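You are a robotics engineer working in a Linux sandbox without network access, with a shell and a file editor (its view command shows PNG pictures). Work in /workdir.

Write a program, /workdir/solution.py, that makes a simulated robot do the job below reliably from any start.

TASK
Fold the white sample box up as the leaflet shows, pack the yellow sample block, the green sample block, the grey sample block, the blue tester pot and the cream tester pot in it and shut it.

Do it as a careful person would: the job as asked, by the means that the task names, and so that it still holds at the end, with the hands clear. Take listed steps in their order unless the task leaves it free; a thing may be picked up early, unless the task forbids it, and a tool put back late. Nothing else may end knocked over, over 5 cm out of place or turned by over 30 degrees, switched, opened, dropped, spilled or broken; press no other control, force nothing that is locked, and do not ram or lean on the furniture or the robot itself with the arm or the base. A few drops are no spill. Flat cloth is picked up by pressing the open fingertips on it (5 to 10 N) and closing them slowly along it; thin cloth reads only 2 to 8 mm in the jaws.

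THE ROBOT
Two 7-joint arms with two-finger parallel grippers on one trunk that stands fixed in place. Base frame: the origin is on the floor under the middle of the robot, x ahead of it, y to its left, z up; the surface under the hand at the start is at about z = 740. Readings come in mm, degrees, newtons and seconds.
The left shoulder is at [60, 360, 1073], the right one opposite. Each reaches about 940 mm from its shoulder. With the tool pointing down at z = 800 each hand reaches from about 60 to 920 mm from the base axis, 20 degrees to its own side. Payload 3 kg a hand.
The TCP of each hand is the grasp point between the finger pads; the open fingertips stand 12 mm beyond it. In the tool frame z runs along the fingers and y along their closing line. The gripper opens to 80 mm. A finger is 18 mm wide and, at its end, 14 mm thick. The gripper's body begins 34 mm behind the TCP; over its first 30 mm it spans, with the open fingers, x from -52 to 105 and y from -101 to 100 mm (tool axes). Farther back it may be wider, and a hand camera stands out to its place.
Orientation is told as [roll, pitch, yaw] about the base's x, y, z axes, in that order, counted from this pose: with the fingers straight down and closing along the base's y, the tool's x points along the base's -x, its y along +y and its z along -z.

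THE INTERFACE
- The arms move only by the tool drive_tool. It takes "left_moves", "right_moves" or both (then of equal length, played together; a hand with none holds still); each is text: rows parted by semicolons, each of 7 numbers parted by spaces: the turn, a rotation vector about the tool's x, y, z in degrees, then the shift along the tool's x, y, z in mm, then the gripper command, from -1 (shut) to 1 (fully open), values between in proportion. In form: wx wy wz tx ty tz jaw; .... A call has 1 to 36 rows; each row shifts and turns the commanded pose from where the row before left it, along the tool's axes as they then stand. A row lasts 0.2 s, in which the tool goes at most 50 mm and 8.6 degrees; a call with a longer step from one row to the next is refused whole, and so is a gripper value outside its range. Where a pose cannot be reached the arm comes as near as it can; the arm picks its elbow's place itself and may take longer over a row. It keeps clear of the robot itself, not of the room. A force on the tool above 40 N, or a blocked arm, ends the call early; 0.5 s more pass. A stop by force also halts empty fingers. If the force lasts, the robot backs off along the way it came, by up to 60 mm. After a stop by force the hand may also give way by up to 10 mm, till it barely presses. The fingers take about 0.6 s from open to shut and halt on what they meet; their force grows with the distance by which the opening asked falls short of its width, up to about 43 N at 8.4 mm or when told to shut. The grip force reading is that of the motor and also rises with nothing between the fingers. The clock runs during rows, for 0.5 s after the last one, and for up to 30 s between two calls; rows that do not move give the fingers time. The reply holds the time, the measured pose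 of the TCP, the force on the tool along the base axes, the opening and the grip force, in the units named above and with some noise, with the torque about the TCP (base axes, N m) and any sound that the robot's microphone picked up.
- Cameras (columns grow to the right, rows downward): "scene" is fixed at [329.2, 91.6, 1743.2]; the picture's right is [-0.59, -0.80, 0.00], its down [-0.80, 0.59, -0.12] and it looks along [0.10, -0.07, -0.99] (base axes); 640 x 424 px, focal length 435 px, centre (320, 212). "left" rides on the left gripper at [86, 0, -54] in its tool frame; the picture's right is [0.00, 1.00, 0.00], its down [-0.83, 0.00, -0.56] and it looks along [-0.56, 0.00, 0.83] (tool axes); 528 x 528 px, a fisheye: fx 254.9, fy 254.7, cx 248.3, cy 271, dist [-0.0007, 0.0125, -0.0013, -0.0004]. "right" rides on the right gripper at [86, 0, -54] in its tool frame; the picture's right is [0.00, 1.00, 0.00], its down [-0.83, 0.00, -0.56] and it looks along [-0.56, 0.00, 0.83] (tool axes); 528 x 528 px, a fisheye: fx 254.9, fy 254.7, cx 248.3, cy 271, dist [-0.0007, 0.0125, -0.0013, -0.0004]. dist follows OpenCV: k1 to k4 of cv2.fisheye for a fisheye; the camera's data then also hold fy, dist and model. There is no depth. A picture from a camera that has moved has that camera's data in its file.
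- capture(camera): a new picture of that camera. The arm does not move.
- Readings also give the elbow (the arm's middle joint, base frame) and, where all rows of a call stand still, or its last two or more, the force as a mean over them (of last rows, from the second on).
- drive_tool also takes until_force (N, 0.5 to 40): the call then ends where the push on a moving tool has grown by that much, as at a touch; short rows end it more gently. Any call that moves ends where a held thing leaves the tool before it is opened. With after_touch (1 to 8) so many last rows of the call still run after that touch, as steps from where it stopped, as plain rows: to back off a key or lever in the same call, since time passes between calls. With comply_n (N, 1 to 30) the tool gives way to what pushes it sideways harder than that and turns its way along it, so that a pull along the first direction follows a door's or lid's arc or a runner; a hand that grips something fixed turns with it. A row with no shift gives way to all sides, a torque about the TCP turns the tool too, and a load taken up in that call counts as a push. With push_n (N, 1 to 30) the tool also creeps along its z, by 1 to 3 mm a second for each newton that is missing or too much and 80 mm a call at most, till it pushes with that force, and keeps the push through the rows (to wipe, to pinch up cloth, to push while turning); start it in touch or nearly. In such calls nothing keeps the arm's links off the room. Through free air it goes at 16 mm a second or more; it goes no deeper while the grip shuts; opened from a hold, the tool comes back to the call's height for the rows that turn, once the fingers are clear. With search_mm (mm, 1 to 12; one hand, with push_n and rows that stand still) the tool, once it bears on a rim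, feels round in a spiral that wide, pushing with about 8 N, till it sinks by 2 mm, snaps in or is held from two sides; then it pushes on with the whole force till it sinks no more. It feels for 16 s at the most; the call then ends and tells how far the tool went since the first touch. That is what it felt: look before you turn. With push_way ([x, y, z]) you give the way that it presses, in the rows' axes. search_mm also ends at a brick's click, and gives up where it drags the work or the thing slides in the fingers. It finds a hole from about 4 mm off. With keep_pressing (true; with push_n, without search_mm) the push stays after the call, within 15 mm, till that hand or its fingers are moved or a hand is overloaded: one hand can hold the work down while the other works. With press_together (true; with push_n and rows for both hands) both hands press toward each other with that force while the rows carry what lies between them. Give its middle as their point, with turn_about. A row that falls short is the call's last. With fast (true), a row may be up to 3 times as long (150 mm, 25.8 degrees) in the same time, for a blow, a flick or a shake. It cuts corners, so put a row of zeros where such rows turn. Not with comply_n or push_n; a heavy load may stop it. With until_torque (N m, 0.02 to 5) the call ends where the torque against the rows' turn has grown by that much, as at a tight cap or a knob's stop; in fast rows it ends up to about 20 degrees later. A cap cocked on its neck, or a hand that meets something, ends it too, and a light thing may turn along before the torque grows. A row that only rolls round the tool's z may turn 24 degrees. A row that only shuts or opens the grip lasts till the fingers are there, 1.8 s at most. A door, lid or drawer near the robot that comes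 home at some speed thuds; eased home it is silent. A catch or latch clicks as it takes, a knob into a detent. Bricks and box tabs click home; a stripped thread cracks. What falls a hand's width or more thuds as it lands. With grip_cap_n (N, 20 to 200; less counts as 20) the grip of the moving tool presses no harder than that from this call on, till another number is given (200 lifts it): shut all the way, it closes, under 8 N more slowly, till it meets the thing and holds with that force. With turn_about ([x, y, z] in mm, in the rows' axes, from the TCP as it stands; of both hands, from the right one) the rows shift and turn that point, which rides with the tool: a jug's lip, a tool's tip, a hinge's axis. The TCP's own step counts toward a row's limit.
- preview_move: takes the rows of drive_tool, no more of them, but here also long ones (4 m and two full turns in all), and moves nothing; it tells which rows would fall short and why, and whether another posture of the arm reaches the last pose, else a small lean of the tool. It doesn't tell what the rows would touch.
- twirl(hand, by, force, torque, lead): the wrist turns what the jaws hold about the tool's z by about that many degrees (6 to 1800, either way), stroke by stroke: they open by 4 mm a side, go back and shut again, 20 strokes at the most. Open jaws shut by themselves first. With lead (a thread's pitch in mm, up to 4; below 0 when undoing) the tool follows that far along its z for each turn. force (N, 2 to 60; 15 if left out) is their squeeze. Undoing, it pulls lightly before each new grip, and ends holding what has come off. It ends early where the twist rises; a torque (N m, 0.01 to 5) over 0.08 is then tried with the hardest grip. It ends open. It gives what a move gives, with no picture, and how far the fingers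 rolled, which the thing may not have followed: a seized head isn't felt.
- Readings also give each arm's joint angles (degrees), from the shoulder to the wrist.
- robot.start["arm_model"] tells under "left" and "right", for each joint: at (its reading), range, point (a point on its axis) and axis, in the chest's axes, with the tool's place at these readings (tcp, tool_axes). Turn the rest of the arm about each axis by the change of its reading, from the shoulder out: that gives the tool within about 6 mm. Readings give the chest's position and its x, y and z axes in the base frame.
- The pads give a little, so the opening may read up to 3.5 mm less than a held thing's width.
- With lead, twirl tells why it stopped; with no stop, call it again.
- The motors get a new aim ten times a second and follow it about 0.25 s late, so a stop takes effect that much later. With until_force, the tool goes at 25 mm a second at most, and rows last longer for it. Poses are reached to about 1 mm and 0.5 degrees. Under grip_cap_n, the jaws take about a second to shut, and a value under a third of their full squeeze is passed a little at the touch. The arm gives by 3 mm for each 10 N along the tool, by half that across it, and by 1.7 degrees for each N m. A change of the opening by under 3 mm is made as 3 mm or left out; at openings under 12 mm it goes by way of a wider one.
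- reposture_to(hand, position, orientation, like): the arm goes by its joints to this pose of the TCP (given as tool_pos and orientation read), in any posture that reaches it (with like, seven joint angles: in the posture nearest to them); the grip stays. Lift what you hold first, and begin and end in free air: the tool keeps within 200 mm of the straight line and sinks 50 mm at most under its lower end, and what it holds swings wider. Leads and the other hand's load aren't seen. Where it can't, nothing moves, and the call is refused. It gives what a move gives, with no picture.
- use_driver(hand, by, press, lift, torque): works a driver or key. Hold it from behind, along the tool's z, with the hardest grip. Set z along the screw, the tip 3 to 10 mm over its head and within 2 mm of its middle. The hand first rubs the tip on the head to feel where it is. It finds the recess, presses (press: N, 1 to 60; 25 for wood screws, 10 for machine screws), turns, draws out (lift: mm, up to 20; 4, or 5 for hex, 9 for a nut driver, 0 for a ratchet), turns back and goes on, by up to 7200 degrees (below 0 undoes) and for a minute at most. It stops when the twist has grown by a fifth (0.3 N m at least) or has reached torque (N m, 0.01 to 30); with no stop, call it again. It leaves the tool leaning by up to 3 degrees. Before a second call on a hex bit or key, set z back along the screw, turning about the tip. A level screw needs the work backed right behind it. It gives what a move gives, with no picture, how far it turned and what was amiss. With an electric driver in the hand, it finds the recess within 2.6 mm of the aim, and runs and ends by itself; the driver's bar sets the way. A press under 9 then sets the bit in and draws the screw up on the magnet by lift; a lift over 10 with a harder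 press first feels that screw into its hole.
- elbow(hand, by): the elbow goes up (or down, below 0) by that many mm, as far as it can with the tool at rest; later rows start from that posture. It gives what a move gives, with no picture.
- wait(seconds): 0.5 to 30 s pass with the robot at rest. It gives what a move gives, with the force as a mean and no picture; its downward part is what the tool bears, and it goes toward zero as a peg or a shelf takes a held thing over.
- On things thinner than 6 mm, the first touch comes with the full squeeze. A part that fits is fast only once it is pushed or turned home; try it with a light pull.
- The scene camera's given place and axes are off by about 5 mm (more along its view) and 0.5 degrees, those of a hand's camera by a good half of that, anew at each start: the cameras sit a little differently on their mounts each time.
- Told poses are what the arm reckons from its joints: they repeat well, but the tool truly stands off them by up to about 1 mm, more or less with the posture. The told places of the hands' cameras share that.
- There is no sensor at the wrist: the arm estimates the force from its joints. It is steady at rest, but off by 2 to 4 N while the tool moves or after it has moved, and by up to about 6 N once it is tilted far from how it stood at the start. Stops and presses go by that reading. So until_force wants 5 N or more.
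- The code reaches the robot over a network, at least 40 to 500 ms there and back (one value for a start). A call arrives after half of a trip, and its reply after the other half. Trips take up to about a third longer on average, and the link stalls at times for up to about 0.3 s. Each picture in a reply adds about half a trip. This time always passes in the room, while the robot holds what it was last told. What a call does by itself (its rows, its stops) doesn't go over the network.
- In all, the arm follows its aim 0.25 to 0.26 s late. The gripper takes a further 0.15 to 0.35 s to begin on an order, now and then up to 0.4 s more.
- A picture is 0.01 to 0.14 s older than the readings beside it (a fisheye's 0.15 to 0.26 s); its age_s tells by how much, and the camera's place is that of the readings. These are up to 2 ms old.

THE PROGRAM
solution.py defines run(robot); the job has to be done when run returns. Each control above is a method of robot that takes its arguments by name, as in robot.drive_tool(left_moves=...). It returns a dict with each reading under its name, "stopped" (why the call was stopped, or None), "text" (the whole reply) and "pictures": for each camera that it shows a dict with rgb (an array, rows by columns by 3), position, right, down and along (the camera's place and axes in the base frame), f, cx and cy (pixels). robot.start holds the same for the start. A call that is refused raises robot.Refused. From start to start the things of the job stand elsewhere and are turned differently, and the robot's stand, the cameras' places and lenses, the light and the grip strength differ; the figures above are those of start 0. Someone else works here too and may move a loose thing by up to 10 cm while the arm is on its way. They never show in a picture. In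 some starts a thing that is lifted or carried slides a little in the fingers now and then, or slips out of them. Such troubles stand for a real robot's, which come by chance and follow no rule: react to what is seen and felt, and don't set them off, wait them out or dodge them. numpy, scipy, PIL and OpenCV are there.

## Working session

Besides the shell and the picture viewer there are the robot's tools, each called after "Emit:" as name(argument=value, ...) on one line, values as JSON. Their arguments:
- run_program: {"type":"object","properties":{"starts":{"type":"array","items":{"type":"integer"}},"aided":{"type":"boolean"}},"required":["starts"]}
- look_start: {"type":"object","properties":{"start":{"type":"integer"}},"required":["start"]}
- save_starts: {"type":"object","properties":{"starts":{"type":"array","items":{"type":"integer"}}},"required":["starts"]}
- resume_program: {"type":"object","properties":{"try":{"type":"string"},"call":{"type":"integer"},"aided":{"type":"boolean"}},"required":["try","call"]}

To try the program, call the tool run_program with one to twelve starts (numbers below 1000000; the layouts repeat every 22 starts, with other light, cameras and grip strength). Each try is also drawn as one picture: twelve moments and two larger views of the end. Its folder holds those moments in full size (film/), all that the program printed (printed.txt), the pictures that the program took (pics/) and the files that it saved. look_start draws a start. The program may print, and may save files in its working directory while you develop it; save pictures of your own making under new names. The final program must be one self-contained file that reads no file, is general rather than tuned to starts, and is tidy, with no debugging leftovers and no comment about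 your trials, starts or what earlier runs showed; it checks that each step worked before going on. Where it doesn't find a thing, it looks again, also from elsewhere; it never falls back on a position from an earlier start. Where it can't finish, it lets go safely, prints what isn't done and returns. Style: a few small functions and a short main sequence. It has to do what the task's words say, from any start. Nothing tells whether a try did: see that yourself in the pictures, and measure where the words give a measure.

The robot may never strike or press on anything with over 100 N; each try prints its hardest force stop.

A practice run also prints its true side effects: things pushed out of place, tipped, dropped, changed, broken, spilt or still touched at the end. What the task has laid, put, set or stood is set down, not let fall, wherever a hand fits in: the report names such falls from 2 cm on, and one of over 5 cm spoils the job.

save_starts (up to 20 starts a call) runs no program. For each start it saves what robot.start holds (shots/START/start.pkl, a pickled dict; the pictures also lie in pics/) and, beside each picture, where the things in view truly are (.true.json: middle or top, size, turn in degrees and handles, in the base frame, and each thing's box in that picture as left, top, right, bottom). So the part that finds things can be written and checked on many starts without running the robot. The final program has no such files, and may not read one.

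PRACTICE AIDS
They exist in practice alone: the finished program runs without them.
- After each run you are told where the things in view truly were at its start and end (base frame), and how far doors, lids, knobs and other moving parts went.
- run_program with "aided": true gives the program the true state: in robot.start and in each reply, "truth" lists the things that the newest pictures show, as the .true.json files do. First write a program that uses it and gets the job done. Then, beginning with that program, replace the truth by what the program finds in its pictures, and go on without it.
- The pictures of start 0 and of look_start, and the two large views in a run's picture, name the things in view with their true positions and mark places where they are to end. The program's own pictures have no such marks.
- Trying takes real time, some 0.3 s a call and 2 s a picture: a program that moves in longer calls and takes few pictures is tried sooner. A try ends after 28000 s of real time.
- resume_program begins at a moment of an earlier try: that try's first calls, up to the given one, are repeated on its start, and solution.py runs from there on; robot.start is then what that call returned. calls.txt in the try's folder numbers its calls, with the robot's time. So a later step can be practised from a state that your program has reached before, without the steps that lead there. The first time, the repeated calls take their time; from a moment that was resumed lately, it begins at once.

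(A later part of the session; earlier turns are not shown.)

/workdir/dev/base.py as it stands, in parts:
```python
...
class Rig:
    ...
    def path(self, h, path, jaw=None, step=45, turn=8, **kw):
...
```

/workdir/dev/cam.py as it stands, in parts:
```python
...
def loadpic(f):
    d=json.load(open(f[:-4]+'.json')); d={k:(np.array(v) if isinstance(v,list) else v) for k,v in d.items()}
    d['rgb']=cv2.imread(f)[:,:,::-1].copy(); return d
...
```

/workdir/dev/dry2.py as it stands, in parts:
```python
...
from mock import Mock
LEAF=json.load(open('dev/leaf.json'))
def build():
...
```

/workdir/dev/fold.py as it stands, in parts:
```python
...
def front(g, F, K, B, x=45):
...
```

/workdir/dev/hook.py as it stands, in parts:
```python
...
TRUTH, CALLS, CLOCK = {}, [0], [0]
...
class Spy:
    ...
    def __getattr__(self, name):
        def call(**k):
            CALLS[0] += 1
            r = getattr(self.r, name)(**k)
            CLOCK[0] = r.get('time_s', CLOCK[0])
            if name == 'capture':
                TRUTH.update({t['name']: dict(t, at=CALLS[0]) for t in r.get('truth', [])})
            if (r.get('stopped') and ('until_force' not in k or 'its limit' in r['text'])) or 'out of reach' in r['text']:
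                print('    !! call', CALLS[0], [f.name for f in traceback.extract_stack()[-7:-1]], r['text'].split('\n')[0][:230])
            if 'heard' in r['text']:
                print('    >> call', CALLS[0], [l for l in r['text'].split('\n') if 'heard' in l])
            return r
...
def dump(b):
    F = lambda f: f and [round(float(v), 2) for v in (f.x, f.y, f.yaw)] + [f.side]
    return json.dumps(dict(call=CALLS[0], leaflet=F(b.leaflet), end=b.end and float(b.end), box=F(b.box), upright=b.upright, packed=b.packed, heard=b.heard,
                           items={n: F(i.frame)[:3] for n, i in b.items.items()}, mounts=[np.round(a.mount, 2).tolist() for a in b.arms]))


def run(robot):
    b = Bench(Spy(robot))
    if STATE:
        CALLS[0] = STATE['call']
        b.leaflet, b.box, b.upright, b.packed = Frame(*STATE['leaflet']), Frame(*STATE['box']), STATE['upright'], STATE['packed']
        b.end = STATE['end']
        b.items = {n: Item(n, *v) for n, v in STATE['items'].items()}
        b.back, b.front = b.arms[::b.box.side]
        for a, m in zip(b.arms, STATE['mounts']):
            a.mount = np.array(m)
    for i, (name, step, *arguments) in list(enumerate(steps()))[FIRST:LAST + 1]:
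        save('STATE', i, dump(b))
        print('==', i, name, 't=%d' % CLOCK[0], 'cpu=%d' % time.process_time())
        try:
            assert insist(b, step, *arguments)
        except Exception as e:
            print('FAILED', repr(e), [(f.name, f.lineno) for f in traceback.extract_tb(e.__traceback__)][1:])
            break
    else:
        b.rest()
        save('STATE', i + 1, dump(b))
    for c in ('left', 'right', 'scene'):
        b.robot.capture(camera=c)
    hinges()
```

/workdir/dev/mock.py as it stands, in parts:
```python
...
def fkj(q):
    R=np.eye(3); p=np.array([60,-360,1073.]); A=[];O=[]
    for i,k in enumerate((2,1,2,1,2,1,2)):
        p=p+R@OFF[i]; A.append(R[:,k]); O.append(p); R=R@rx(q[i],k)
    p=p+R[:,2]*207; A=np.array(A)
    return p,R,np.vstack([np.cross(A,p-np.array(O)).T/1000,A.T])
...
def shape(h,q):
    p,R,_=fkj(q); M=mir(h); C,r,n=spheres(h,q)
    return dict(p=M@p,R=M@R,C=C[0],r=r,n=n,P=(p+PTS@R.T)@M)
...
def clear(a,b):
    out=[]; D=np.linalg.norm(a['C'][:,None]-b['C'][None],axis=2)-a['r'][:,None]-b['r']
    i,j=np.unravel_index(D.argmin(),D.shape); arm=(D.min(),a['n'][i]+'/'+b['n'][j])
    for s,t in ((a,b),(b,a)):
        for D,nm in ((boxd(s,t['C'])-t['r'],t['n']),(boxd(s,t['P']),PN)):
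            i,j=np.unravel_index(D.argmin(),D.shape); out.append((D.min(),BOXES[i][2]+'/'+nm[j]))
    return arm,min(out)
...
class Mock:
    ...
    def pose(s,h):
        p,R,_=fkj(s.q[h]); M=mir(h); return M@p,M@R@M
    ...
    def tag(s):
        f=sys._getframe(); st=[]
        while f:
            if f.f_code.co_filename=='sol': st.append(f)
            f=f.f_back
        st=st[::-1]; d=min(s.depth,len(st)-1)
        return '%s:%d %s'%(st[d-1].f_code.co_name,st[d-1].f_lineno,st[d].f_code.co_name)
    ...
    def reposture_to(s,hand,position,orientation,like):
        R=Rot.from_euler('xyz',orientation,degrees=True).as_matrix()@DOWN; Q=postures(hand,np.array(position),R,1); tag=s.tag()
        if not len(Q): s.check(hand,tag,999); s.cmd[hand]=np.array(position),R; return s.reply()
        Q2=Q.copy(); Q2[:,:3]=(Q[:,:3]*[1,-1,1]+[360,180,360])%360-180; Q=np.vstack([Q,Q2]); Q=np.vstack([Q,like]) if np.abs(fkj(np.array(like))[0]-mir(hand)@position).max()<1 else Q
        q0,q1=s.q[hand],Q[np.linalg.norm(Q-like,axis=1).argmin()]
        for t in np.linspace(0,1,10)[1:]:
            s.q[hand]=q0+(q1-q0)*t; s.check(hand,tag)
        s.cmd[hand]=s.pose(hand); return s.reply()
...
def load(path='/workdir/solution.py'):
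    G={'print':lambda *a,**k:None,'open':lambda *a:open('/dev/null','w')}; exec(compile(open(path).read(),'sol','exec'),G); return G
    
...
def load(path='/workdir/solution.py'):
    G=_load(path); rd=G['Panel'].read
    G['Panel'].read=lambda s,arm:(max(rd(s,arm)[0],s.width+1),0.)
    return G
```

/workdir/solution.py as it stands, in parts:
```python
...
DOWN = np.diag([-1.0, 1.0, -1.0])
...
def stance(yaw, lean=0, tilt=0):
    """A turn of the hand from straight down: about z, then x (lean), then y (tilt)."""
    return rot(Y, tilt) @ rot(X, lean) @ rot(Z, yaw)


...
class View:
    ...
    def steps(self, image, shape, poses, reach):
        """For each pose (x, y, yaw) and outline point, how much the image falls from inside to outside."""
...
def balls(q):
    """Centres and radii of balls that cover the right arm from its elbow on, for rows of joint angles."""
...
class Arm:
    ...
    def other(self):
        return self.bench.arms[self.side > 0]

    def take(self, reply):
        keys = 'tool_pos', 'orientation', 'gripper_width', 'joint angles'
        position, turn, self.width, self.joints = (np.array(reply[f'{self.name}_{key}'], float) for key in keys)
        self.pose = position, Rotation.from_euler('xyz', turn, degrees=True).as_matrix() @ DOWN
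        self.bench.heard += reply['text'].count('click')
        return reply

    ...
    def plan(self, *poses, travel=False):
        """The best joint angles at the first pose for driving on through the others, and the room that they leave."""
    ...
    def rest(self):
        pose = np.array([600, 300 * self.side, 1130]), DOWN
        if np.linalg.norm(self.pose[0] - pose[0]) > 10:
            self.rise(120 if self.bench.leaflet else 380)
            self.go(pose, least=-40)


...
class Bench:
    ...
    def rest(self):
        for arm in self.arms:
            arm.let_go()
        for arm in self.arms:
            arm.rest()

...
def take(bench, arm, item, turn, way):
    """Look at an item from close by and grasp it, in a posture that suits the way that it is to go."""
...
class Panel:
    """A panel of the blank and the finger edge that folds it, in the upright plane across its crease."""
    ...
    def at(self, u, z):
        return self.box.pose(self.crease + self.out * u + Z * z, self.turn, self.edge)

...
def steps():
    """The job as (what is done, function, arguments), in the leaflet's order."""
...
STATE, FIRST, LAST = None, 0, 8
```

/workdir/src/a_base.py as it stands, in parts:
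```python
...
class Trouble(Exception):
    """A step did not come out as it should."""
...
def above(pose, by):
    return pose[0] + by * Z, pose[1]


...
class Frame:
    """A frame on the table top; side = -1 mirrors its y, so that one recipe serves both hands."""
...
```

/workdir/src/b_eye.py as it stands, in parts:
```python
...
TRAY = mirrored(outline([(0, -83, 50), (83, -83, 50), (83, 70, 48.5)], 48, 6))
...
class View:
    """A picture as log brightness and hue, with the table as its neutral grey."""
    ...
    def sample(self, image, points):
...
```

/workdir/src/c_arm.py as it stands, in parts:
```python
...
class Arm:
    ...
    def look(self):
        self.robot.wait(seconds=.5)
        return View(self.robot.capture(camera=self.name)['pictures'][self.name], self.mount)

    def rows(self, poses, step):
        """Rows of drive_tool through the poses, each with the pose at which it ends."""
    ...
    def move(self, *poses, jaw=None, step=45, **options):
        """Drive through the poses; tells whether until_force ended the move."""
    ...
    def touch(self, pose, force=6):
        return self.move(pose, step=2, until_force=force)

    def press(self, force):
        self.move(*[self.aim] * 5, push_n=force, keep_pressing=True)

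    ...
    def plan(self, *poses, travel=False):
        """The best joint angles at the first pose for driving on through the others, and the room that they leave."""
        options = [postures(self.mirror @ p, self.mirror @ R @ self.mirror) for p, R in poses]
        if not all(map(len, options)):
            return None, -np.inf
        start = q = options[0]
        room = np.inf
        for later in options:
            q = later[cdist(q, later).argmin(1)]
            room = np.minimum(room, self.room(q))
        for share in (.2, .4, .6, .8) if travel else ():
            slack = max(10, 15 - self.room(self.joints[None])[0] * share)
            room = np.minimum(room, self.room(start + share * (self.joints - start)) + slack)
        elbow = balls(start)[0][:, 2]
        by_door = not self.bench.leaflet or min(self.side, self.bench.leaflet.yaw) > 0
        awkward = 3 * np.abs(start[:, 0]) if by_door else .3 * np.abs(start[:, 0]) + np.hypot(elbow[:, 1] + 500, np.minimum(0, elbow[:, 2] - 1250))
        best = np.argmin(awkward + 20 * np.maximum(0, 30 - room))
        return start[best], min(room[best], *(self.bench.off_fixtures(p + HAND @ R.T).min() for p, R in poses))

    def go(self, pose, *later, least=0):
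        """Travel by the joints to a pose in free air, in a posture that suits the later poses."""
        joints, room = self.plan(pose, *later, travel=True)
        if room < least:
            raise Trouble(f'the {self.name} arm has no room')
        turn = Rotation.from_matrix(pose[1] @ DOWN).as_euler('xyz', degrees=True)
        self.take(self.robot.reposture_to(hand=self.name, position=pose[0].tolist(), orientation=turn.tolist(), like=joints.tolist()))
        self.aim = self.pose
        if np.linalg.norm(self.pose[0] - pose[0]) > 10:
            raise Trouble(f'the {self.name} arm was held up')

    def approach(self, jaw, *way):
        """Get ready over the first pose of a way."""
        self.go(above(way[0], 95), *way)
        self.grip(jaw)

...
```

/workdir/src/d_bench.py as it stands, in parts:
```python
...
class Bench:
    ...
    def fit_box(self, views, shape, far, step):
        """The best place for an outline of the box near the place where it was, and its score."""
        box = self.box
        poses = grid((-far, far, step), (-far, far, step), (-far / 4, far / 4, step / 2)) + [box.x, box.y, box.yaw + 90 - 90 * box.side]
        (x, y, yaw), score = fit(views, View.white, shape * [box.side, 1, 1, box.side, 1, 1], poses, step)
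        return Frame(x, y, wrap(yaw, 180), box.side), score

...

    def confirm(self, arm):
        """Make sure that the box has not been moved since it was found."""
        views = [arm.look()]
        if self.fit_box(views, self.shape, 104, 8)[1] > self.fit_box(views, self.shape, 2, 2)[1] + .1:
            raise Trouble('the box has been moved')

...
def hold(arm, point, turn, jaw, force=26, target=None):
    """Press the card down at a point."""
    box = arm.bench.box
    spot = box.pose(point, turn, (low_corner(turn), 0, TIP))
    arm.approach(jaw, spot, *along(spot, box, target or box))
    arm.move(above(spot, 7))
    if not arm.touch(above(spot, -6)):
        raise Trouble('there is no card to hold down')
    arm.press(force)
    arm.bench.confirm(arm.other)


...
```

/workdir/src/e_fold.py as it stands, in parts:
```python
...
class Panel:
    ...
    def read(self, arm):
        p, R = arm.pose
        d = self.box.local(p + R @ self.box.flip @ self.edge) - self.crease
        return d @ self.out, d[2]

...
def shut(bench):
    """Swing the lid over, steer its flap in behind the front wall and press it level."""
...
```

```bash
cd /workdir; python3 - <<'E'
import json
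L=json.load(open('dev/leaf.json')); L['19']=[745,-18,-93]; json.dump(L,open('dev/leaf.json','w'))
import re
p='src/c_arm.py'; s=open(p).read()
s=s.replace("""            q = later[cdist(q, later).argmin(1)]
            room = np.minimum(room, self.room(q))
""","""            q, before = later[cdist(q, later).argmin(1)], q
            room = np.min([room, self.room(q), 2 * (60 - np.abs(q - before)[:, :5].max(1))], axis=0)
""").replace("room = np.inf\n","room = np.full(len(q), np.inf)\n")
open(p,'w').write(s)
p='src/d_bench.py'; s=open(p).read()
s=s.replace('''    def confirm(self, arm):
        """Make sure that the box has not been moved since it was found."""
        views = [arm.look()]
        if self.fit_box(views, self.shape, 104, 8)[1] > self.fit_box(views, self.shape, 2, 2)[1] + .1:
''','''    def confirm(self):
        """Make sure that the box has not been moved since it was found."""
        views = [arm.look() for arm in self.arms]
        if self.fit_box(views, self.shape, 104, 8)[1] > max(.25, self.fit_box(views, self.shape, 4, 2)[1] + .1):
''')
s=s.replace("""    arm.move(above(spot, 7))
    if not arm.touch(above(spot, -6)):
        raise Trouble('there is no card to hold down')
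    arm.press(force)
    arm.bench.confirm(arm.other)
""","""    arm.bench.confirm()
    arm.move(above(spot, 7))
    if not arm.touch(above(spot, -6)):
        raise Trouble('there is no card to hold down')
    arm.press(force)
""")
open(p,'w').write(s)
E
OMP_NUM_THREADS=1 timeout 550 python3 dev/dry2.py 4 2>&1 | tail -20
```

```text
4 side 1 leaf [688, -40, -91.0] ok {'shift': 3, 'slide': 3, 'carry_tray': 2}
```

```bash
cd /workdir; ./mk 54 8
```

```text
resume 054_start4 call 367
```

Emit:
resume_program(try="054_start4", call=367, aided=true)

```text
start 4: the program ran to its end; ended at 1126 s after 180 calls; force stops 0; side effects: sample box lid is still touched; picture: runs/055_start4/film.png
truly, at the start (base frame, mm): white sample box middle [427.0, 6.0, 742.0], turned -2.0 degrees; yellow sample block middle [610.0, 242.0, 749.0], turned 153.0 degrees; white sample box inside top [427.0, 8.0, 743.0], turned -2.0 degrees; green sample block middle [634.0, 125.0, 749.0], turned -52.0 degrees; grey sample block middle [612.0, -97.0, 749.0], turned 76.0 degrees; blue tester pot middle [544.0, -192.0, 749.0], turned -110.0 degrees; cream tester pot middle [615.0, -207.0, 749.0], turned 18.0 degrees; white sample box right lid wing middle [531.0, 210.0, 741.0], turned to 0.0 degrees (shut 90.0, open 0.0); white sample box lid middle [435.0, 211.0, 741.0], turned to 0.1 degrees (shut 90.0, open 0.0); white sample box right back ear middle [536.0, 106.0, 742.0], turned to -0.0 degrees (shut 90.0, open 0.0); white sample box lid flap middle [440.0, 306.0, 741.0], turned to -0.0 degrees (shut 90.0, open 0.0); white sample box back wall middle [431.0, 111.0, 742.0], turned to -0.1 degrees (shut 90.0, open 0.0); white sample box left lid wing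 middle [341.0, 218.0, 741.0], turned to 0.0 degrees (shut 90.0, open 0.0); white sample box left back ear middle [326.0, 115.0, 742.0], turned to -0.0 degrees (shut 90.0, open 0.0); white sample box right side middle [532.0, 1.0, 742.0], turned to -0.0 degrees (shut 90.0, open 0.0); white sample box right front ear middle [527.0, -106.0, 742.0], turned to 0.0 degrees (shut 90.0, open 0.0)
truly, at the end (base frame, mm): white sample box middle [429.0, -79.0, 794.0], turned -2.0 degrees; yellow sample block middle [610.0, 242.0, 749.0], turned 153.0 degrees; green sample block middle [634.0, 125.0, 749.0], turned -52.0 degrees; grey sample block middle [640.0, -100.0, 749.0], turned 89.0 degrees; blue tester pot middle [544.0, -192.0, 749.0], turned -110.0 degrees; cream tester pot middle [615.0, -207.0, 749.0], turned 18.0 degrees; white sample box back wall middle [432.0, 7.0, 741.0], turned to 40.4 degrees (shut 90.0, open 0.0); white sample box lid middle [435.0, 107.0, 741.0], turned to 0.0 degrees (shut 90.0, open 0.0); white sample box right back ear middle [487.0, -4.0, 761.0], turned to 86.1 degrees (shut 90.0, open 0.0); white sample box left back ear middle [376.0, -1.0, 761.0], turned to 86.2 degrees (shut 90.0, open 0.0); white sample box right lid wing middle [530.0, 107.0, 742.0], turned to 0.1 degrees (shut 90.0, open 0.0); white sample box left lid wing middle [340.0, 113.0, 742.0], turned to 0.1 degrees (shut 90.0, open 0.0); white sample box right side middle [511.0, -66.0, 812.0], turned to 88.9 degrees (shut 90.0, open 0.0); white sample box lid flap middle [438.0, 196.0, 756.0], turned to 48.5 degrees (shut 90.0, open 0.0); white sample box left side middle [347.0, -61.0, 812.0], turned to 88.9 degrees (shut 90.0, open 0.0); white sample box inner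 wall middle [427.0, -120.0, 862.0], turned to 95.0 degrees (shut 90.0, open 0.0)
truly, parts that move: white sample box right lid wing turns from 90 (shut) to 0 (open) degrees: 0 at the start, 0 to 0.1 on the way, 0.1 at the end; white sample box lid turns from 90 (shut) to 0 (open) degrees: 0.1 at the start, -0.1 to 0.2 on the way, 0 at the end; white sample box right back ear turns from 90 (shut) to 0 (open) degrees: -0 at the start, -9.6 to 145.7 on the way, 86.1 at the end; white sample box lid flap turns from 90 (shut) to 0 (open) degrees: -0 at the start, -0 to 93.1 on the way, 48.5 at the end; white sample box back wall turns from 90 (shut) to 0 (open) degrees: -0.1 at the start, -0.4 to 40.6 on the way, 40.4 at the end; white sample box left lid wing turns from 90 (shut) to 0 (open) degrees: 0 at the start, 0 to 0.1 on the way, 0.1 at the end; white sample box left back ear turns from 90 (shut) to 0 (open) degrees: -0 at the start, -26.7 to 145.9 on the way, 86.2 at the end; white sample box right side turns from 90 (shut) to 0 (open) degrees: -0 at the start, -0 to 139.1 on the way, 88.9 at the end
== 8 press the front wall home t=0 cpu=1
    call 371 box [432.   -6.5  -1.9] 8:0.87 120:0.87 (0.0 1.5 0.1) tilt 0 rfe=90 wt=74
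    call 390 box [429.6 -73.4  -2.3] 104:0.59 4:0.59 8:0.15 120:0.86 (0.6 0.6 -0.3) tilt 0 fw=90 iw=104 lbe=85? ls=88? rbe=85? rfe=90 rs=88? wt=75
    call 409 box [428.3 -97.   -2.1] 104:0.55 4:0.55 8:0.86 120:0.86 (0.3 1.0 -0.1) tilt 0 fw=90 iw=103 lbe=85? ls=88? rbe=85? rfe=90 rs=88 wt=76
    >> call 418 ['heard: click, click']
== 9 fold the back wall up t=886 cpu=27
    call 427 box [428.4 -96.2  -2.1] 104:0.91 4:0.91 8:0.86 120:0.86 (0.4 0.8 -0.1) tilt 0 fw=89 iw=95 lbe=85? lfe=90? ls=88? rbe=85? rfe=90 rs=89 wt=84
    call 455 box [428.3 -97.4  -2.1] 104:0.87 4:0.87 8:0.86 120:0.86 (-0.7 -18.4 -0.1) tilt 41 fw=89 iw=95 lbe=85? lfe=90 ls=89? rbe=85? rfe=90 rs=89 wt=84
== 10 fold the flap in t=971 cpu=38
    call 459 box [428.4 -97.4  -2.1] 0:-0.17 8:0.86 120:0.86 (-0.6 -18.4 -0.1) tilt 41 fw=89 iw=95 lbe=85? lfe=90 ls=89? rbe=85? rfe=90 rs=89 wt=84
    scoop 0.1 -1.5 4.4 -0.4
    call 492 box [428.1 -97.8  -2.3] 104:0.90 4:0.90 8:0.88 120:0.88 (-0.9 -18.8 -0.3) tilt 41 bw=41? fw=89 iw=95 lbe=86? lfe=90 ls=89? lf=48 rbe=86? rfe=90 rs=89 wt=84
== 11 fold the near wing in t=1041 cpu=48
    call 496 box [428.  -97.6  -2.3] 0:-0.16 8:0.88 120:0.88 (-1.0 -18.6 -0.3) tilt 41 bw=41? fw=89 iw=95 lbe=86? lfe=90 ls=89? lf=48 rbe=86? rfe=90 rs=89 wt=84
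Trouble: it found no way there; nothing moved
    call 515 box [427.3 -97.4  -2.6] 104:0.90 4:0.90 8:0.88 120:0.88 (-1.7 -18.4 -0.6) tilt 40 bw=41? fw=89 iw=95 lbe=86? lfe=90 ls=89? lf=48 rbe=86? rfe=90 rs=89 wt=84
Trouble: it found no way there; nothing moved
    call 534 box [428.  -98.   -2.3] 104:0.90 4:0.90 8:0.88 120:0.88 (-1.0 -19.0 -0.3) tilt 40 bw=40? fw=89 iw=95 lbe=86? lfe=90 ls=89? lf=48 rbe=86? rfe=90 rs=89 wt=84
Trouble: it found no way there; nothing moved
FAILED AssertionError() []
 tilt 40 bw=40 fw=89? iw=95 lbe=86 lfe=90? ls=89 lf=48 rbe=86 rfe=90? rs=89 wt=84?
```

```bash
cd /workdir
cat > dev/trace.py <<'E'
import sys; sys.path[:0]=['.','dev']
import mock,numpy as np
rp=mock.Mock.reposture_to
def f(s,hand,position,orientation,like):
    q0=s.q[hand].copy(); p0=mock.fkj(q0)[0]; q1=np.array(like); p1=mock.fkj(q1)[0]
    P=np.array([mock.fkj(q0+(q1-q0)*t)[0] for t in np.linspace(0,1,21)]); u=(p1-p0)/max(1,np.linalg.norm(p1-p0)); d=P-p0; off=np.linalg.norm(d-np.clip(d@u,0,np.linalg.norm(p1-p0))[:,None]*u,axis=1).max()
    o='left' if hand=='right' else 'right'; cl=min(mock.clear(mock.shape(hand,q0+(q1-q0)*t),s.sh[o])[0][0] for t in np.linspace(0,1,11))
    print(s.tag(),hand,q0.round().astype(int),'->',q1.round().astype(int),'off %d sink %d arm %d'%(off,min(p0[2],p1[2])-P[:,2].min(),cl))
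    return rp(s,hand,position,orientation,like)
mock.Mock.reposture_to=f
exec(open('dev/dry2.py').read())
E
OMP_NUM_THREADS=1 timeout 550 python3 dev/trace.py 4 2>&1 | grep -v '/rest' | cut -c1-170 | tail -42
```

```text
0 get_ready/get_ready right [-69 -10  71 113  10  70  -1] -> [-21  60  93  97 -60  89  77] off 8 sink 0 arm 116
0 get_ready/get_ready right [-21  60  93  97 -60  89  77] -> [-21  60  93  97 -60  89  -3] off 0 sink 0 arm 116
0 get_ready/get_ready right [-21  60  93  97 -60  89  -3] -> [-21  60  93  97 -60  89 -83] off 0 sink 0 arm 116
1 fold_side/take right [-82  31 101 112 -31  77  29] -> [-32  55  65 109 -61  59  75] off 37 sink 0 arm 338
1 fold_side/hold left [-82  31 101 112 -31  77  29] -> [-58  42  78 146 -65  46 -19] off 45 sink 0 arm 397
1 fold_side/hold left [-82  31 101 112 -31  77  29] -> [-35  56  74 129 -69  53  -9] off 50 sink 0 arm 305
1 fold_side/scoop right [-82  31 101 112 -31  77  29] -> [-47  46  79 157 -80  31  13] off 89 sink 0 arm 69
2 fold_side/hold left [-82  31 101 112 -31  77  29] -> [-38  53  77 139 -72  50  -1] off 57 sink 0 arm 309
2 fold_side/scoop right [-82  31 101 112 -31  77  29] -> [-34  55  64 118 -61  39 -25] off 51 sink 0 arm 108
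3 fold_ear/hold left [-82  31 101 112 -31  77  29] -> [-53  47  78 143 -68  51 -13] off 45 sink 0 arm 372
3 fold_ear/hold left [-82  31 101 112 -31  77  29] -> [-68  31  77 154 -51  27 -37] off 49 sink 0 arm 439
3 fold_ear/fold_ear right [-82  31 101 112 -31  77  29] -> [-44  43  72 127 -47  56 -31] off 27 sink 0 arm 280
4 fold_ear/hold left [-82  31 101 112 -31  77  29] -> [-68  31  77 154 -51  27 -37] off 49 sink 0 arm 439
4 fold_ear/fold_ear right [-82  31 101 112 -31  77  29] -> [-66  38  97 159 -72  44   3] off 52 sink 0 arm 278
5 fold_ear/hold right [-82  31 101 112 -31  77  29] -> [-60  36  76 150 -58  30 -23] off 53 sink 0 arm 419
5 fold_ear/fold_ear left [-82  31 101 112 -31  77  29] -> [-41  46  71 124 -48  58 -31] off 28 sink 0 arm 219
6 fold_ear/hold right [-82  31 101 112 -31  77  29] -> [-60  36  76 150 -58  30 -23] off 53 sink 0 arm 419
6 fold_ear/fold_ear left [-82  31 101 112 -31  77  29] -> [-62  42  94 157 -75  48   3] off 52 sink 0 arm 219
7 fold_front/hold left [-82  31 101 112 -31  77  29] -> [-45  54  79 141 -72  56  85] off 48 sink 0 arm 333
7 fold_front/scoop right [-82  31 101 112 -31  77  29] -> [ -59   36   74  142  -51   47 -123] off 34 sink 0 arm 193
8 press_front/hold left [-82  31 101 112 -31  77  29] -> [-55  42  78 145 -65  46 -17] off 45 sink 0 arm 387
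8 press_front/hold right [-82  31 101 112 -31  77  29] -> [-78  32  94 154 -44  33 -35] off 36 sink 0 arm 422
9 raise_back/hold left [-82  31 101 112 -31  77  29] -> [-61  36  72 153 -50  19 -37] off 57 sink 0 arm 438
9 raise_back/raise_back right [-82  31 101 112 -31  77  29] -> [-75  30  82 156 -50  27 -37] off 47 sink 0 arm 348
10 fold_flap/hold right [-82  31 101 112 -31  77  29] -> [-22  59  73 122 -69  61   1] off 57 sink 0 arm 239
10 fold_flap/scoop left [-82  31 101 112 -31  77  29] -> [-62  15  76 152 -27  36  37] off 41 sink 0 arm 92
11 fold_wing/hold right [-82  31 101 112 -31  77  29] -> [-23  64  75 120 -73  65   1] off 55 sink 0 arm 240
11 fold_wing/scoop left [-82  31 101 112 -31  77  29] -> [-69  30  91 166 -59  26 -13] off 68 sink 0 arm 34
12 fold_wing/hold right [-82  31 101 112 -31  77  29] -> [-23  62  75 123 -72  64   3] off 57 sink 0 arm 239
12 fold_wing/scoop left [-82  31 101 112 -31  77  29] -> [-43  47  64 126 -59  41 -31] off 40 sink 0 arm 62
13 <lambda>/carry_tray right [-82  31 101 112 -31  77  29] -> [-21  58  93 121 -55 116   9] off 30 sink 0 arm 173
14 pack/carry_tray right [-82  31 101 112 -31  77  29] -> [-81  35 111 159 -48  47 -17] off 38 sink 0 arm 357
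14 pack/take left [-82  31 101 112 -31  77  29] -> [ -45   40   58  121  -49   46 -163] off 25 sink 0 arm 444
15 pack/take right [-82  31 101 112 -31  77  29] -> [-45  48  64 118 -57  53  33] off 30 sink 0 arm 441
16 pack/take right [-82  31 101 112 -31  77  29] -> [ 54  19 -33 134  20  31  25] off 46 sink 34 arm 365
17 pack/take right [-82  31 101 112 -31  77  29] -> [-30  56  63 104 -59  60  59] off 39 sink 0 arm 341
17 pack/take right [-82  31 101 112 -31  77  29] -> [-36  58  69 112 -65  62 -25] off 36 sink 0 arm 339
18 pack/take left [-82  31 101 112 -31  77  29] -> [-35  58  66 107 -62  61  21] off 37 sink 0 arm 365
18 pack/take left [-82  31 101 112 -31  77  29] -> [-32  55  63 106 -58  59  55] off 37 sink 0 arm 361
19 shut/hold right [-82  31 101 112 -31  77  29] -> [-87  48  87 158 -49  27 -45] off 61 sink 0 arm 444
19 shut/shut left [-82  31 101 112 -31  77  29] -> [-91  38  93 158 -39  30 -53] off 40 sink 0 arm 447
4 side 1 leaf [688, -40, -91.0] ok {'shift': 3, 'slide': 3, 'carry_tray': 2}
```

```bash
cd /workdir; ls runs/055_start4; sed -n '1,3p' runs/055_start4/calls.txt; grep -n "" runs/055_start4/calls.txt | awk -F: '{print $2}' | awk '$1>=495 && $1<=510'; tail -2 runs/055_start4/calls.txt; cat runs/055_start4/states.txt | cut -c1-30
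```

```text
calls.txt
film
film.png
pics
printed.txt
solution.py
states.txt
1 1.2 s wait
2 3.1 s drive_tool
3 6.3 s reposture_to
495 1045.4 s wait
496 1045.6 s capture
497 1054.6 s reposture_to
498 1056.3 s drive_tool
499 1057.5 s wait
500 1057.7 s capture
501 1059.2 s wait
502 1059.4 s capture
503 1061.3 s drive_tool
504 1063.0 s drive_tool
505 1064.7 s drive_tool
506 1066.2 s wait
507 1068.0 s drive_tool
508 1069.2 s wait
509 1070.1 s drive_tool
510 1072.8 s reposture_to
543 1125.3 s capture
544 1125.7 s capture
STATE 8 {"call": 367, "leaflet
STATE 9 {"call": 418, "leaflet
STATE 10 {"call": 455, "leafle
STATE 11 {"call": 492, "leafle
```

```bash
cd /workdir; python3 - <<'E'
p='dev/hook.py'; s=open(p).read()
s=s.replace("""            CALLS[0] += 1
            r = getattr(self.r, name)(**k)
""","""            r = getattr(self.r, name)(**k)
            CALLS[0] += 1
""")
s=s.replace("""    for i, (name, step, *arguments) in list(enumerate(steps()))[FIRST:LAST + 1]:""","""    if 'test' in globals():
        return test(b)
    for i, (name, step, *arguments) in list(enumerate(steps()))[FIRST:LAST + 1]:""")
open(p,'w').write(s)
E
./mk 55 11; cat >> solution.py <<'E'
def test(b):
    arm, box = b.back, b.box
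    panel = Panel(box, (-77, 240), (-1, 0), 38, stance(-90, -8), -3)
    p, R = above(panel.at(45, 0), 95)
    home = arm.pose, arm.joints
    def rp(pose, q):
        turn = Rotation.from_matrix(pose[1] @ DOWN).as_euler('xyz', degrees=True)
        try:
            arm.take(b.robot.reposture_to(hand=arm.name, position=pose[0].tolist(), orientation=turn.tolist(), like=q.tolist())); arm.aim = arm.pose
            return 'ok', arm.joints.round()
        except b.robot.Refused as e:
            return str(e)
    for d in [(0,0,0),(0,30,0),(0,60,0),(30,0,0),(60,0,0),(0,0,-40),(0,0,60),(-30,0,0)]:
        pose = p + d, R
        q, room = arm.plan(pose, travel=True)
        c, r = balls(q[None]); o = balls(arm.other.joints[None])[0][0] @ arm.other.mirror
        print(d, q.round(), 'room', round(room), 'arm', round((cdist(c[0] @ arm.mirror, o) - r - r[:, None]).min()), rp(pose, q))
        rp(*home)
    b.front.rest()
    q, room = arm.plan((p, R), travel=True)
    print('alone', q.round(), rp((p, R), q))
E
```

```text
resume 055_start4 call 492
```

Emit:
resume_program(try="055_start4", call=505)

```text
start 4: the program ran to its end; ended at 1092 s after 20 calls; force stops 0; side effects: none; picture: runs/056_start4/film.png
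truly, at the start (base frame, mm): white sample box middle [427.0, 6.0, 742.0], turned -2.0 degrees; yellow sample block middle [610.0, 242.0, 749.0], turned 153.0 degrees; white sample box inside top [427.0, 8.0, 743.0], turned -2.0 degrees; green sample block middle [634.0, 125.0, 749.0], turned -52.0 degrees; grey sample block middle [612.0, -97.0, 749.0], turned 76.0 degrees; blue tester pot middle [544.0, -192.0, 749.0], turned -110.0 degrees; cream tester pot middle [615.0, -207.0, 749.0], turned 18.0 degrees; white sample box right lid wing middle [531.0, 210.0, 741.0], turned to 0.0 degrees (shut 90.0, open 0.0); white sample box lid middle [435.0, 211.0, 741.0], turned to 0.1 degrees (shut 90.0, open 0.0); white sample box right back ear middle [536.0, 106.0, 742.0], turned to -0.0 degrees (shut 90.0, open 0.0); white sample box lid flap middle [440.0, 306.0, 741.0], turned to -0.0 degrees (shut 90.0, open 0.0); white sample box back wall middle [431.0, 111.0, 742.0], turned to -0.1 degrees (shut 90.0, open 0.0); white sample box left lid wing middle [341.0, 218.0, 741.0], turned to 0.0 degrees (shut 90.0, open 0.0); white sample box left back ear middle [326.0, 115.0, 742.0], turned to -0.0 degrees (shut 90.0, open 0.0); white sample box right side middle [532.0, 1.0, 742.0], turned to -0.0 degrees (shut 90.0, open 0.0); white sample box right front ear middle [527.0, -106.0, 742.0], turned to 0.0 degrees (shut 90.0, open 0.0)
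truly, at the end (base frame, mm): white sample box middle [429.0, -78.0, 794.0], turned -2.0 degrees; yellow sample block middle [610.0, 242.0, 749.0], turned 153.0 degrees; white sample box inside top [429.0, -76.0, 794.0], turned -2.0 degrees; green sample block middle [634.0, 125.0, 749.0], turned -52.0 degrees; grey sample block middle [640.0, -100.0, 749.0], turned 89.0 degrees; blue tester pot middle [544.0, -192.0, 749.0], turned -110.0 degrees; cream tester pot middle [615.0, -207.0, 749.0], turned 18.0 degrees; white sample box right front ear middle [480.0, -124.0, 864.0], turned to 89.6 degrees (shut 90.0, open 0.0); white sample box wall top middle [428.0, -107.0, 882.0], turned to 84.1 degrees (shut 90.0, open 0.0); white sample box front wall middle [427.0, -125.0, 866.0], turned to 89.4 degrees (shut 90.0, open 0.0); white sample box inner wall middle [428.0, -119.0, 862.0], turned to 95.0 degrees (shut 90.0, open 0.0); white sample box left front ear middle [375.0, -121.0, 864.0], turned to 89.6 degrees (shut 90.0, open 0.0); sprayer pump barrel middle [804.0, 393.0, 815.0], turned -60.0 degrees; white sample box right side middle [511.0, -66.0, 812.0], turned to 88.9 degrees (shut 90.0, open 0.0); utility room door lever middle [866.0, -591.0, 1021.0], turned to -0.0 degrees (shut 0.0, open 40.0); white sample box lid flap middle [438.0, 196.0, 756.0], turned to 48.5 degrees (shut 90.0, open 0.0)
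truly, parts that move: white sample box right lid wing turns from 90 (shut) to 0 (open) degrees: 0 at the start, 0 to 0.1 on the way, 0.1 at the end; white sample box lid turns from 90 (shut) to 0 (open) degrees: 0.1 at the start, 0 to 0.1 on the way, -0 at the end; white sample box right back ear turns from 90 (shut) to 0 (open) degrees: -0 at the start, -0 to 86.1 on the way, 86.1 at the end; white sample box lid flap turns from 90 (shut) to 0 (open) degrees: -0 at the start, -0 to 93.1 on the way, 48.5 at the end; white sample box back wall turns from 90 (shut) to 0 (open) degrees: -0.1 at the start, -0.1 to 40.6 on the way, 40.5 at the end; white sample box left lid wing turns from 90 (shut) to 0 (open) degrees: 0 at the start, 0 to 0.1 on the way, 0.1 at the end; white sample box left back ear turns from 90 (shut) to 0 (open) degrees: -0 at the start, -0 to 86.2 on the way, 86.2 at the end; white sample box right side turns from 90 (shut) to 0 (open) degrees: -0 at the start, -0 to 89 on the way, 88.9 at the end
(0, 0, 0) [-70.  47.  87. 164. -73.  41.  -7.] room 30 arm 78 it found no way there; nothing moved
(0, 30, 0) [-78.  51.  88. 167. -76.  45. -11.] room 22 arm 99 it found no way there; nothing moved
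(0, 60, 0) [-87.  51.  90. 170. -75.  45. -17.] room 13 arm 121 it found no way there; nothing moved
(30, 0, 0) [-67.  35.  86. 161. -60.  31. -17.] room 38 arm 56 ('ok', array([-67.,  34.,  86., 162., -60.,  30., -17.]))
(60, 0, 0) [-63.  35.  82. 157. -58.  32. -21.] room 28 arm 38 ('ok', array([-63.,  34.,  82., 158., -57.,  31., -22.]))
(0, 0, -40) [-57.  39.  72. 162. -79.  29.  -3.] room 36 arm 79 ('ok', array([-56.,  38.,  72., 162., -77.,  28.,  -4.]))
(0, 0, 60) [-77.  68.  99. 164. -70.  63.  -7.] room 30 arm 87 it found no way there; nothing moved
(-30, 0, 0) [-71.  48.  89. 168. -76.  41.  -3.] room 18 arm 102 it found no way there; nothing moved
alone [-70.  47.  87. 164. -73.  41.  -7.] it found no way there; nothing moved
```

```bash
cd /workdir
python3 - <<'E'
p='src/c_arm.py'; s=open(p).read()
old=s[s.index("        joints, room = self.plan(pose, *later, travel=True)"):s.index("    def approach")]
new='''        for out in (0, 30, 60, 90):
            entry = pose[0] + out * X
            joints, room = self.plan((entry, pose[1]), pose, *later, travel=True)
            if room < least:
                raise Trouble(f'the {self.name} arm has no room')
            if joints[3] < 160:
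                break
        turn = Rotation.from_matrix(pose[1] @ DOWN).as_euler('xyz', degrees=True)
        self.take(self.robot.reposture_to(hand=self.name, position=entry.tolist(), orientation=turn.tolist(), like=joints.tolist()))
        self.aim = self.pose
        if np.linalg.norm(self.pose[0] - entry) > 10:
            raise Trouble(f'the {self.name} arm was held up')
        if out:
            self.move(pose)

'''
s=s.replace(old,new); open(p,'w').write(s)
p='dev/mock.py'; s=open(p).read()
s=s.replace("""        for t in np.linspace(0,1,10)[1:]:
            s.q[hand]=q0""","""        if q1[3]>162: print('REFUSED q4',tag)
        for t in np.linspace(0,1,10)[1:]:
            s.q[hand]=q0""")
open(p,'w').write(s)
E
OMP_NUM_THREADS=1 timeout 550 python3 dev/dry2.py 4 2>&1 | tail; ./mk 55 11
```

```text
4 side 1 leaf [688, -40, -91.0] ok {'shift': 3, 'slide': 3, 'carry_tray': 2}
resume 055_start4 call 492
```

Emit:
resume_program(try="055_start4", call=492, aided=true)

```text
start 4: the program ran to its end; ended at 1624 s after 269 calls; force stops 0; side effects: none; picture: runs/057_start4/film.png
truly, at the start (base frame, mm): white sample box middle [427.0, 6.0, 742.0], turned -2.0 degrees; yellow sample block middle [610.0, 242.0, 749.0], turned 153.0 degrees; white sample box inside top [427.0, 8.0, 743.0], turned -2.0 degrees; green sample block middle [634.0, 125.0, 749.0], turned -52.0 degrees; grey sample block middle [612.0, -97.0, 749.0], turned 76.0 degrees; blue tester pot middle [544.0, -192.0, 749.0], turned -110.0 degrees; cream tester pot middle [615.0, -207.0, 749.0], turned 18.0 degrees; white sample box right lid wing middle [531.0, 210.0, 741.0], turned to 0.0 degrees (shut 90.0, open 0.0); white sample box lid middle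 [435.0, 211.0, 741.0], turned to 0.1 degrees (shut 90.0, open 0.0); white sample box right back ear middle [536.0, 106.0, 742.0], turned to -0.0 degrees (shut 90.0, open 0.0); white sample box lid flap middle [440.0, 306.0, 741.0], turned to -0.0 degrees (shut 90.0, open 0.0); white sample box back wall middle [431.0, 111.0, 742.0], turned to -0.1 degrees (shut 90.0, open 0.0); white sample box left lid wing middle [341.0, 218.0, 741.0], turned to 0.0 degrees (shut 90.0, open 0.0); white sample box left back ear middle [326.0, 115.0, 742.0], turned to -0.0 degrees (shut 90.0, open 0.0); white sample box right side middle [532.0, 1.0, 742.0], turned to -0.0 degrees (shut 90.0, open 0.0); white sample box right front ear middle [527.0, -106.0, 742.0], turned to 0.0 degrees (shut 90.0, open 0.0)
truly, at the end (base frame, mm): white sample box middle [428.0, -121.0, 741.0], turned -1.0 degrees; yellow sample block middle [432.0, -66.0, 752.0], turned -91.0 degrees; white sample box inside top [428.0, -119.0, 743.0], turned -1.0 degrees; green sample block middle [481.0, -127.0, 752.0], turned -2.0 degrees; grey sample block middle [386.0, -124.0, 752.0], turned -2.0 degrees; blue tester pot middle [430.0, -165.0, 752.0], turned 177.0 degrees; cream tester pot middle [433.0, -116.0, 752.0], turned 81.0 degrees; white sample box wall top middle [426.0, -199.0, 789.0], turned to 84.0 degrees (shut 90.0, open 0.0); white sample box inner wall middle [426.0, -196.0, 766.0], turned to 95.0 degrees (shut 90.0, open 0.0); white sample box front wall middle [426.0, -203.0, 765.0], turned to 89.4 degrees (shut 90.0, open 0.0); white sample box right front ear middle [479.0, -201.0, 766.0], turned to 89.6 degrees (shut 90.0, open 0.0); white sample box left front ear middle [374.0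, -198.0, 765.0], turned to 89.6 degrees (shut 90.0, open 0.0); white sample box right side middle [510.0, -123.0, 765.0], turned to 88.9 degrees (shut 90.0, open 0.0); white sample box left side middle [346.0, -119.0, 765.0], turned to 90.2 degrees (shut 90.0, open 0.0); white sample box right back ear middle [485.0, -42.0, 765.0], turned to 86.0 degrees (shut 90.0, open 0.0); white sample box left back ear middle [375.0, -40.0, 765.0], turned to 86.2 degrees (shut 90.0, open 0.0)
truly, parts that move: white sample box right lid wing turns from 90 (shut) to 0 (open) degrees: 0 at the start, 0 to 153.1 on the way, 91.5 at the end; white sample box lid turns from 90 (shut) to 0 (open) degrees: 0.1 at the start, -0.6 to 0.1 on the way, -0.6 at the end; white sample box right back ear turns from 90 (shut) to 0 (open) degrees: -0 at the start, -0 to 86.1 on the way, 86 at the end; white sample box lid flap turns from 90 (shut) to 0 (open) degrees: -0 at the start, -0 to 93.1 on the way, 48.5 at the end; white sample box back wall turns from 90 (shut) to 0 (open) degrees: -0.1 at the start, -0.1 to 40.6 on the way, 38.8 at the end; white sample box left lid wing turns from 90 (shut) to 0 (open) degrees: 0 at the start, 0 to 6.2 on the way, 6.2 at the end; white sample box left back ear turns from 90 (shut) to 0 (open) degrees: -0 at the start, -0 to 86.2 on the way, 86.2 at the end; white sample box right side turns from 90 (shut) to 0 (open) degrees: -0 at the start, -0 to 89 on the way, 88.9 at the end
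lw=92 rs=89 wt=84
    call 590 box [ 432.8 -119.5   -1.4] 8:0.49 120:0.49 (4.8 1.5 -0.4) tilt 0 bw=40? fw=89 iw=95 lbe=86? llw=6? ls=89? lf=48 rbe=86? rfe=90 rlw=92 rs=89 wt=84
    took yellow sample block left 54.3 yellow(0.2 2.5 0.2)
== 15 pack a pot t=1308 cpu=35
    call 610 box [ 432.5 -123.6   -1.7] 8:0.50 120:0.27 (4.5 -2.6 -0.7) tilt 0 bw=39? fw=89 iw=95 lbe=86? llw=6? ls=89? lf=48 rbe=86? rfe=90 rlw=92 rs=89 wt=84
    took cream tester pot right 40.5 cream(-1.6 -0.3 -22.6)
== 16 pack a pot t=1349 cpu=42
    call 629 box [ 432.8 -122.8   -1.7] 8:0.50 120:0.50 (4.8 -1.8 -0.7) tilt 0 bw=39? fw=89 iw=95 lbe=86? lfe=90? llw=6? ls=89? lf=48 rbe=86? rfe=90 rlw=92 rs=89 wt=84
    took blue tester pot right 40.5 blue(-0.9 0.5 -58.4)
== 17 pack a block t=1389 cpu=49
    call 648 box [ 432.8 -122.8   -1.2] 8:0.42 120:0.33 (4.8 -1.8 -0.2) tilt 0 bw=39? fw=89 iw=95 lbe=86? lfe=90? llw=6? ls=90? lf=48 rbe=86? rfe=90 rlw=92 rs=89 wt=84
    took grey sample block right 39.3 grey(-2.0 -1.3 0.9)
    call 668 box [ 432.9 -122.8   -1.7] 8:0.41 120:0.34 (4.9 -1.8 -0.7) tilt 0 bw=39? fw=89 iw=95 lbe=86? lfe=90? llw=6? ls=90? lf=48 rbe=86? rfe=90 rlw=92 rs=89 wt=84
    took grey sample block right 54.6 grey(0.1 1.2 2.3)
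== 18 pack a block t=1472 cpu=63
    call 687 box [ 432.9 -122.9   -1.7] 8:0.40 120:0.26 (4.9 -1.9 -0.7) tilt 0 bw=39? fw=89 iw=95 lbe=86? lfe=90? llw=6? ls=90? lf=48 rbe=86? rfe=90 rlw=92 rs=89 wt=84
    took green sample block left 54.6 green(-0.5 1.7 0.4)
    call 707 box [ 432.9 -122.9   -1.5] 8:0.40 120:0.26 (4.9 -1.9 -0.5) tilt 0 bw=39? fw=89 iw=95 lbe=86? lfe=90? llw=6? ls=90? lf=48 rbe=86? rfe=90 rlw=92 rs=89 wt=84
    took green sample block left 54.3 green(-0.2 1.5 -0.1)
== 19 shut the lid t=1569 cpu=140
    call 726 box [ 432.9 -122.9   -1.7] 8:0.40 120:0.26 (4.9 -1.9 -0.7) tilt 0 bw=39? fw=89 iw=95 lbe=86? lfe=90? llw=6? ls=90? lf=48 rbe=86? rfe=90 rlw=92 rs=89 wt=84
Trouble: the box has been moved
    call 739 box [ 432.9 -122.4   -1.5] 104:0.59 4:0.44 8:0.42 120:0.27 (4.9 -1.4 -0.5) tilt 0 bw=39? fw=89 iw=95 lbe=86? lfe=90? llw=6? ls=90? lf=48 rbe=86? rfe=90 rlw=92 rs=89 wt=84
Trouble: the box has been moved
    call 752 box [ 432.9 -122.5   -1.5] 104:0.60 4:0.44 8:0.43 120:0.27 (4.9 -1.5 -0.5) tilt 0 bw=39? fw=89 iw=95 lbe=86? lfe=90? llw=6? ls=90? lf=48 rbe=86? rfe=90 rlw=92 rs=89 wt=84
Trouble: the box has been moved
FAILED AssertionError() []
 tilt 0 bw=39? fw=89 iw=95 lbe=86 lfe=90 llw=6? ls=90 lf=48? rbe=86 rfe=90 rlw=92? rs=89 wt=84
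```

```bash
cd /workdir
./pr 57 | head -14 | cut -c1-110; ls runs/057_start4/pics/*.png | xargs -n1 basename | tr '\n' ' ' | sed 's/.png//g'
```

```text
== 11 fold the near wing in t=0 cpu=0
    call 496 box [428.  -97.2  -2.3] 8:0.87 120:0.87 (-1.0 -18.2 -0.3) tilt 41 fw=89 iw=95 lf=48 rfe=90 rs=89 
    scoop 0.0 1.0 4.0 -1.6
== 12 fold the far wing in t=1116 cpu=9
    call 529 box [429.4 -97.2  -2.8] 104:0.89 4:0.89 8:0.85 120:0.85 (-0.6 -19.2 0.2) tilt 40 bw=41? fw=89 iw=
    scoop 0.2 -1.8 3.8 0.1
== 13 set the box on its base t=1195 cpu=16
== 14 pack a block t=1222 cpu=17
    call 574 box [434.1 -96.5  -2.4] 104:0.87 4:0.87 8:0.49 120:0.49 (5.1 0.5 0.6) tilt 0 bw=40? fw=89 iw=95 l
    call 590 box [ 432.8 -119.5   -1.4] 8:0.49 120:0.49 (4.8 1.5 -0.4) tilt 0 bw=40? fw=89 iw=95 lbe=86? llw=6
    took yellow sample block left 54.3 yellow(0.2 2.5 0.2)
== 15 pack a pot t=1308 cpu=35
    call 610 box [ 432.5 -123.6   -1.7] 8:0.50 120:0.27 (4.5 -2.6 -0.7) tilt 0 bw=39? fw=89 iw=95 lbe=86? llw=
    took cream tester pot right 40.5 cream(-1.6 -0.3 -22.6)
545_right 547_left 549_right 554_left 556_right 582_left 584_right 588_left 590_right 628_left 630_right 645_left 647_right 651_left 666_left 668_right 672_right 685_left 687_right 691_right 705_left 707_right 711_right 725_left 727_right 731_right 745_left 747_right 751_left 766_left 768_right 772_left 785_left 787_right 791_left 793_right 798_left 800_right 804_left 806_right 811_left 813_right 818_left 820_right 821_left 822_right 823_scene 
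```

```bash
cd /workdir; cat dev/cam.py | head -20; cat > dev/ov.py <<'E'
"""helpers: G=build(); views(run, nos); draw(view, shape, pose)"""
import sys,json,glob; sys.path[:0]=['.','dev']
import numpy as np,cv2
from cam import loadpic
def build():
    G={'note':lambda *a:None}; exec(compile(''.join(open(f).read() for f in sorted(glob.glob('src/[a-e]_*.py'))),'sol','exec'),G); return G
G=build(); globals().update({k:v for k,v in G.items() if not k.startswith('__')})
def rundir(run,start='*'): return glob.glob('runs/%03d_start%s'%(run,start))[0]
def views(run,nos,start='*'):
    d=rundir(run,start); st=json.loads(open(d+'/states.txt').read().split('\n')[-2].split(' ',2)[2]); out=[]
    for n in nos:
        f=glob.glob(d+'/pics/%03d_*.png'%n)[0]; pic=loadpic(f[:-4]); out.append(View(pic,np.array(st['mounts']['right' in f])))
    return out
def pix(v,P):
    r,c=np.indices(v.bright.shape).astype(float); return np.c_[v.sample(c,P),v.sample(r,P)]
def draw(v,shapes,k=3,pad=40):
    Ps=[pix(v,P) for P in shapes]; c=np.nanmean(np.vstack(Ps),0); h=int(np.nanmax(np.abs(np.vstack(Ps)-c))+pad); k=500/(2*h)
    im=cv2.warpAffine(np.ascontiguousarray(v.lens['rgb'][...,::-1]),np.array([[k,0,250-k*c[0]],[0,k,250-k*c[1]]]),(500,500),flags=cv2.INTER_CUBIC)
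    for P,col in zip(Ps,((0,0,255),(0,200,0),(255,0,0),(0,255,255))):
        for p in P[np.isfinite(P).all(1)]: cv2.circle(im,tuple(((p-c)*k+250).round().astype(int).tolist()),1,col,-1)
    return im
def at(shape,x,y,yaw,side=1): 
    F=Frame(x,y,yaw,side); return shape[:,:3]@F.axes.T+F.origin
E
python3 - <<'E'
import sys; sys.path[:0]=['dev']
from ov import *
V=views(57,[785,787])
cv2.imwrite('v/s.png',np.hstack([draw(v,[at(TRAY,428,-121,-1),at(TRAY*[1,1,0,1,1,1],428,-121,-1)]) for v in V]))
E
```

```text
import cv2,json,numpy as np
def loadpic(f):
    d=json.load(open(f[:-4]+'.json')); d={k:(np.array(v) if isinstance(v,list) else v) for k,v in d.items()}
    d['rgb']=cv2.imread(f)[:,:,::-1].copy(); return d
def project(c,P):
    P=np.asarray(P,float)-c['position']
    x,y,z=P@c['right'],P@c['down'],P@c['along']
    if c.get('model')=='fisheye':
        r=np.hypot(x,y)+1e-9; t=np.arctan2(r,z); k=c['dist']
        td=t*(1+k[0]*t**2+k[1]*t**4+k[2]*t**6+k[3]*t**8)
        return np.stack([c['cx']+c['f']*td*x/r,c['cy']+c['fy']*td*y/r],-1)
    return np.stack([c['cx']+c['f']*x/z,c['cy']+c['f']*y/z],-1)
def ortho(c,o,u,v,w,h,s):
    a,b=np.meshgrid(np.arange(int(w*s))/s,np.arange(int(h*s))/s)
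    P=np.asarray(o)+a[...,None]*np.asarray(u)+b[...,None]*np.asarray(v)
    q=project(c,P).astype(np.float32)
    return cv2.remap(c['rgb'],q[...,0],q[...,1],cv2.INTER_CUBIC)Traceback (most recent call last):
  File "<stdin>", line 3, in <module>
  File "/workdir/dev/ov.py", line 12, in views
    f=glob.glob(d+'/pics/%03d_*.png'%n)[0]; pic=loadpic(f[:-4]); out.append(View(pic,np.array(st['mounts']['right' in f])))
                                                ~~~~~~~^^^^^^^^
  File "/workdir/dev/cam.py", line 4, in loadpic
    d=json.load(open(f[:-4]+'.json')); d={k:(np.array(v) if isinstance(v,list) else v) for k,v in d.items()}
                ~~~~^^^^^^^^^^^^^^^^
FileNotFoundError: [Errno 2] No such file or directory: 'runs/057_start4/pics/785_.json'
```

```bash
cd /workdir; sed -i 's/loadpic(f\[:-4\])/loadpic(f)/' dev/ov.py; python3 - <<'E'
import sys; sys.path[:0]=['dev']
from ov import *
V=views(57,[785,787])
cv2.imwrite('v/s.png',np.hstack([draw(v,[at(TRAY,428,-121,-1),at(TRAY*[1,1,0,1,1,1],428,-121,-1)]) for v in V]))
E
```

```text
(no output)
```

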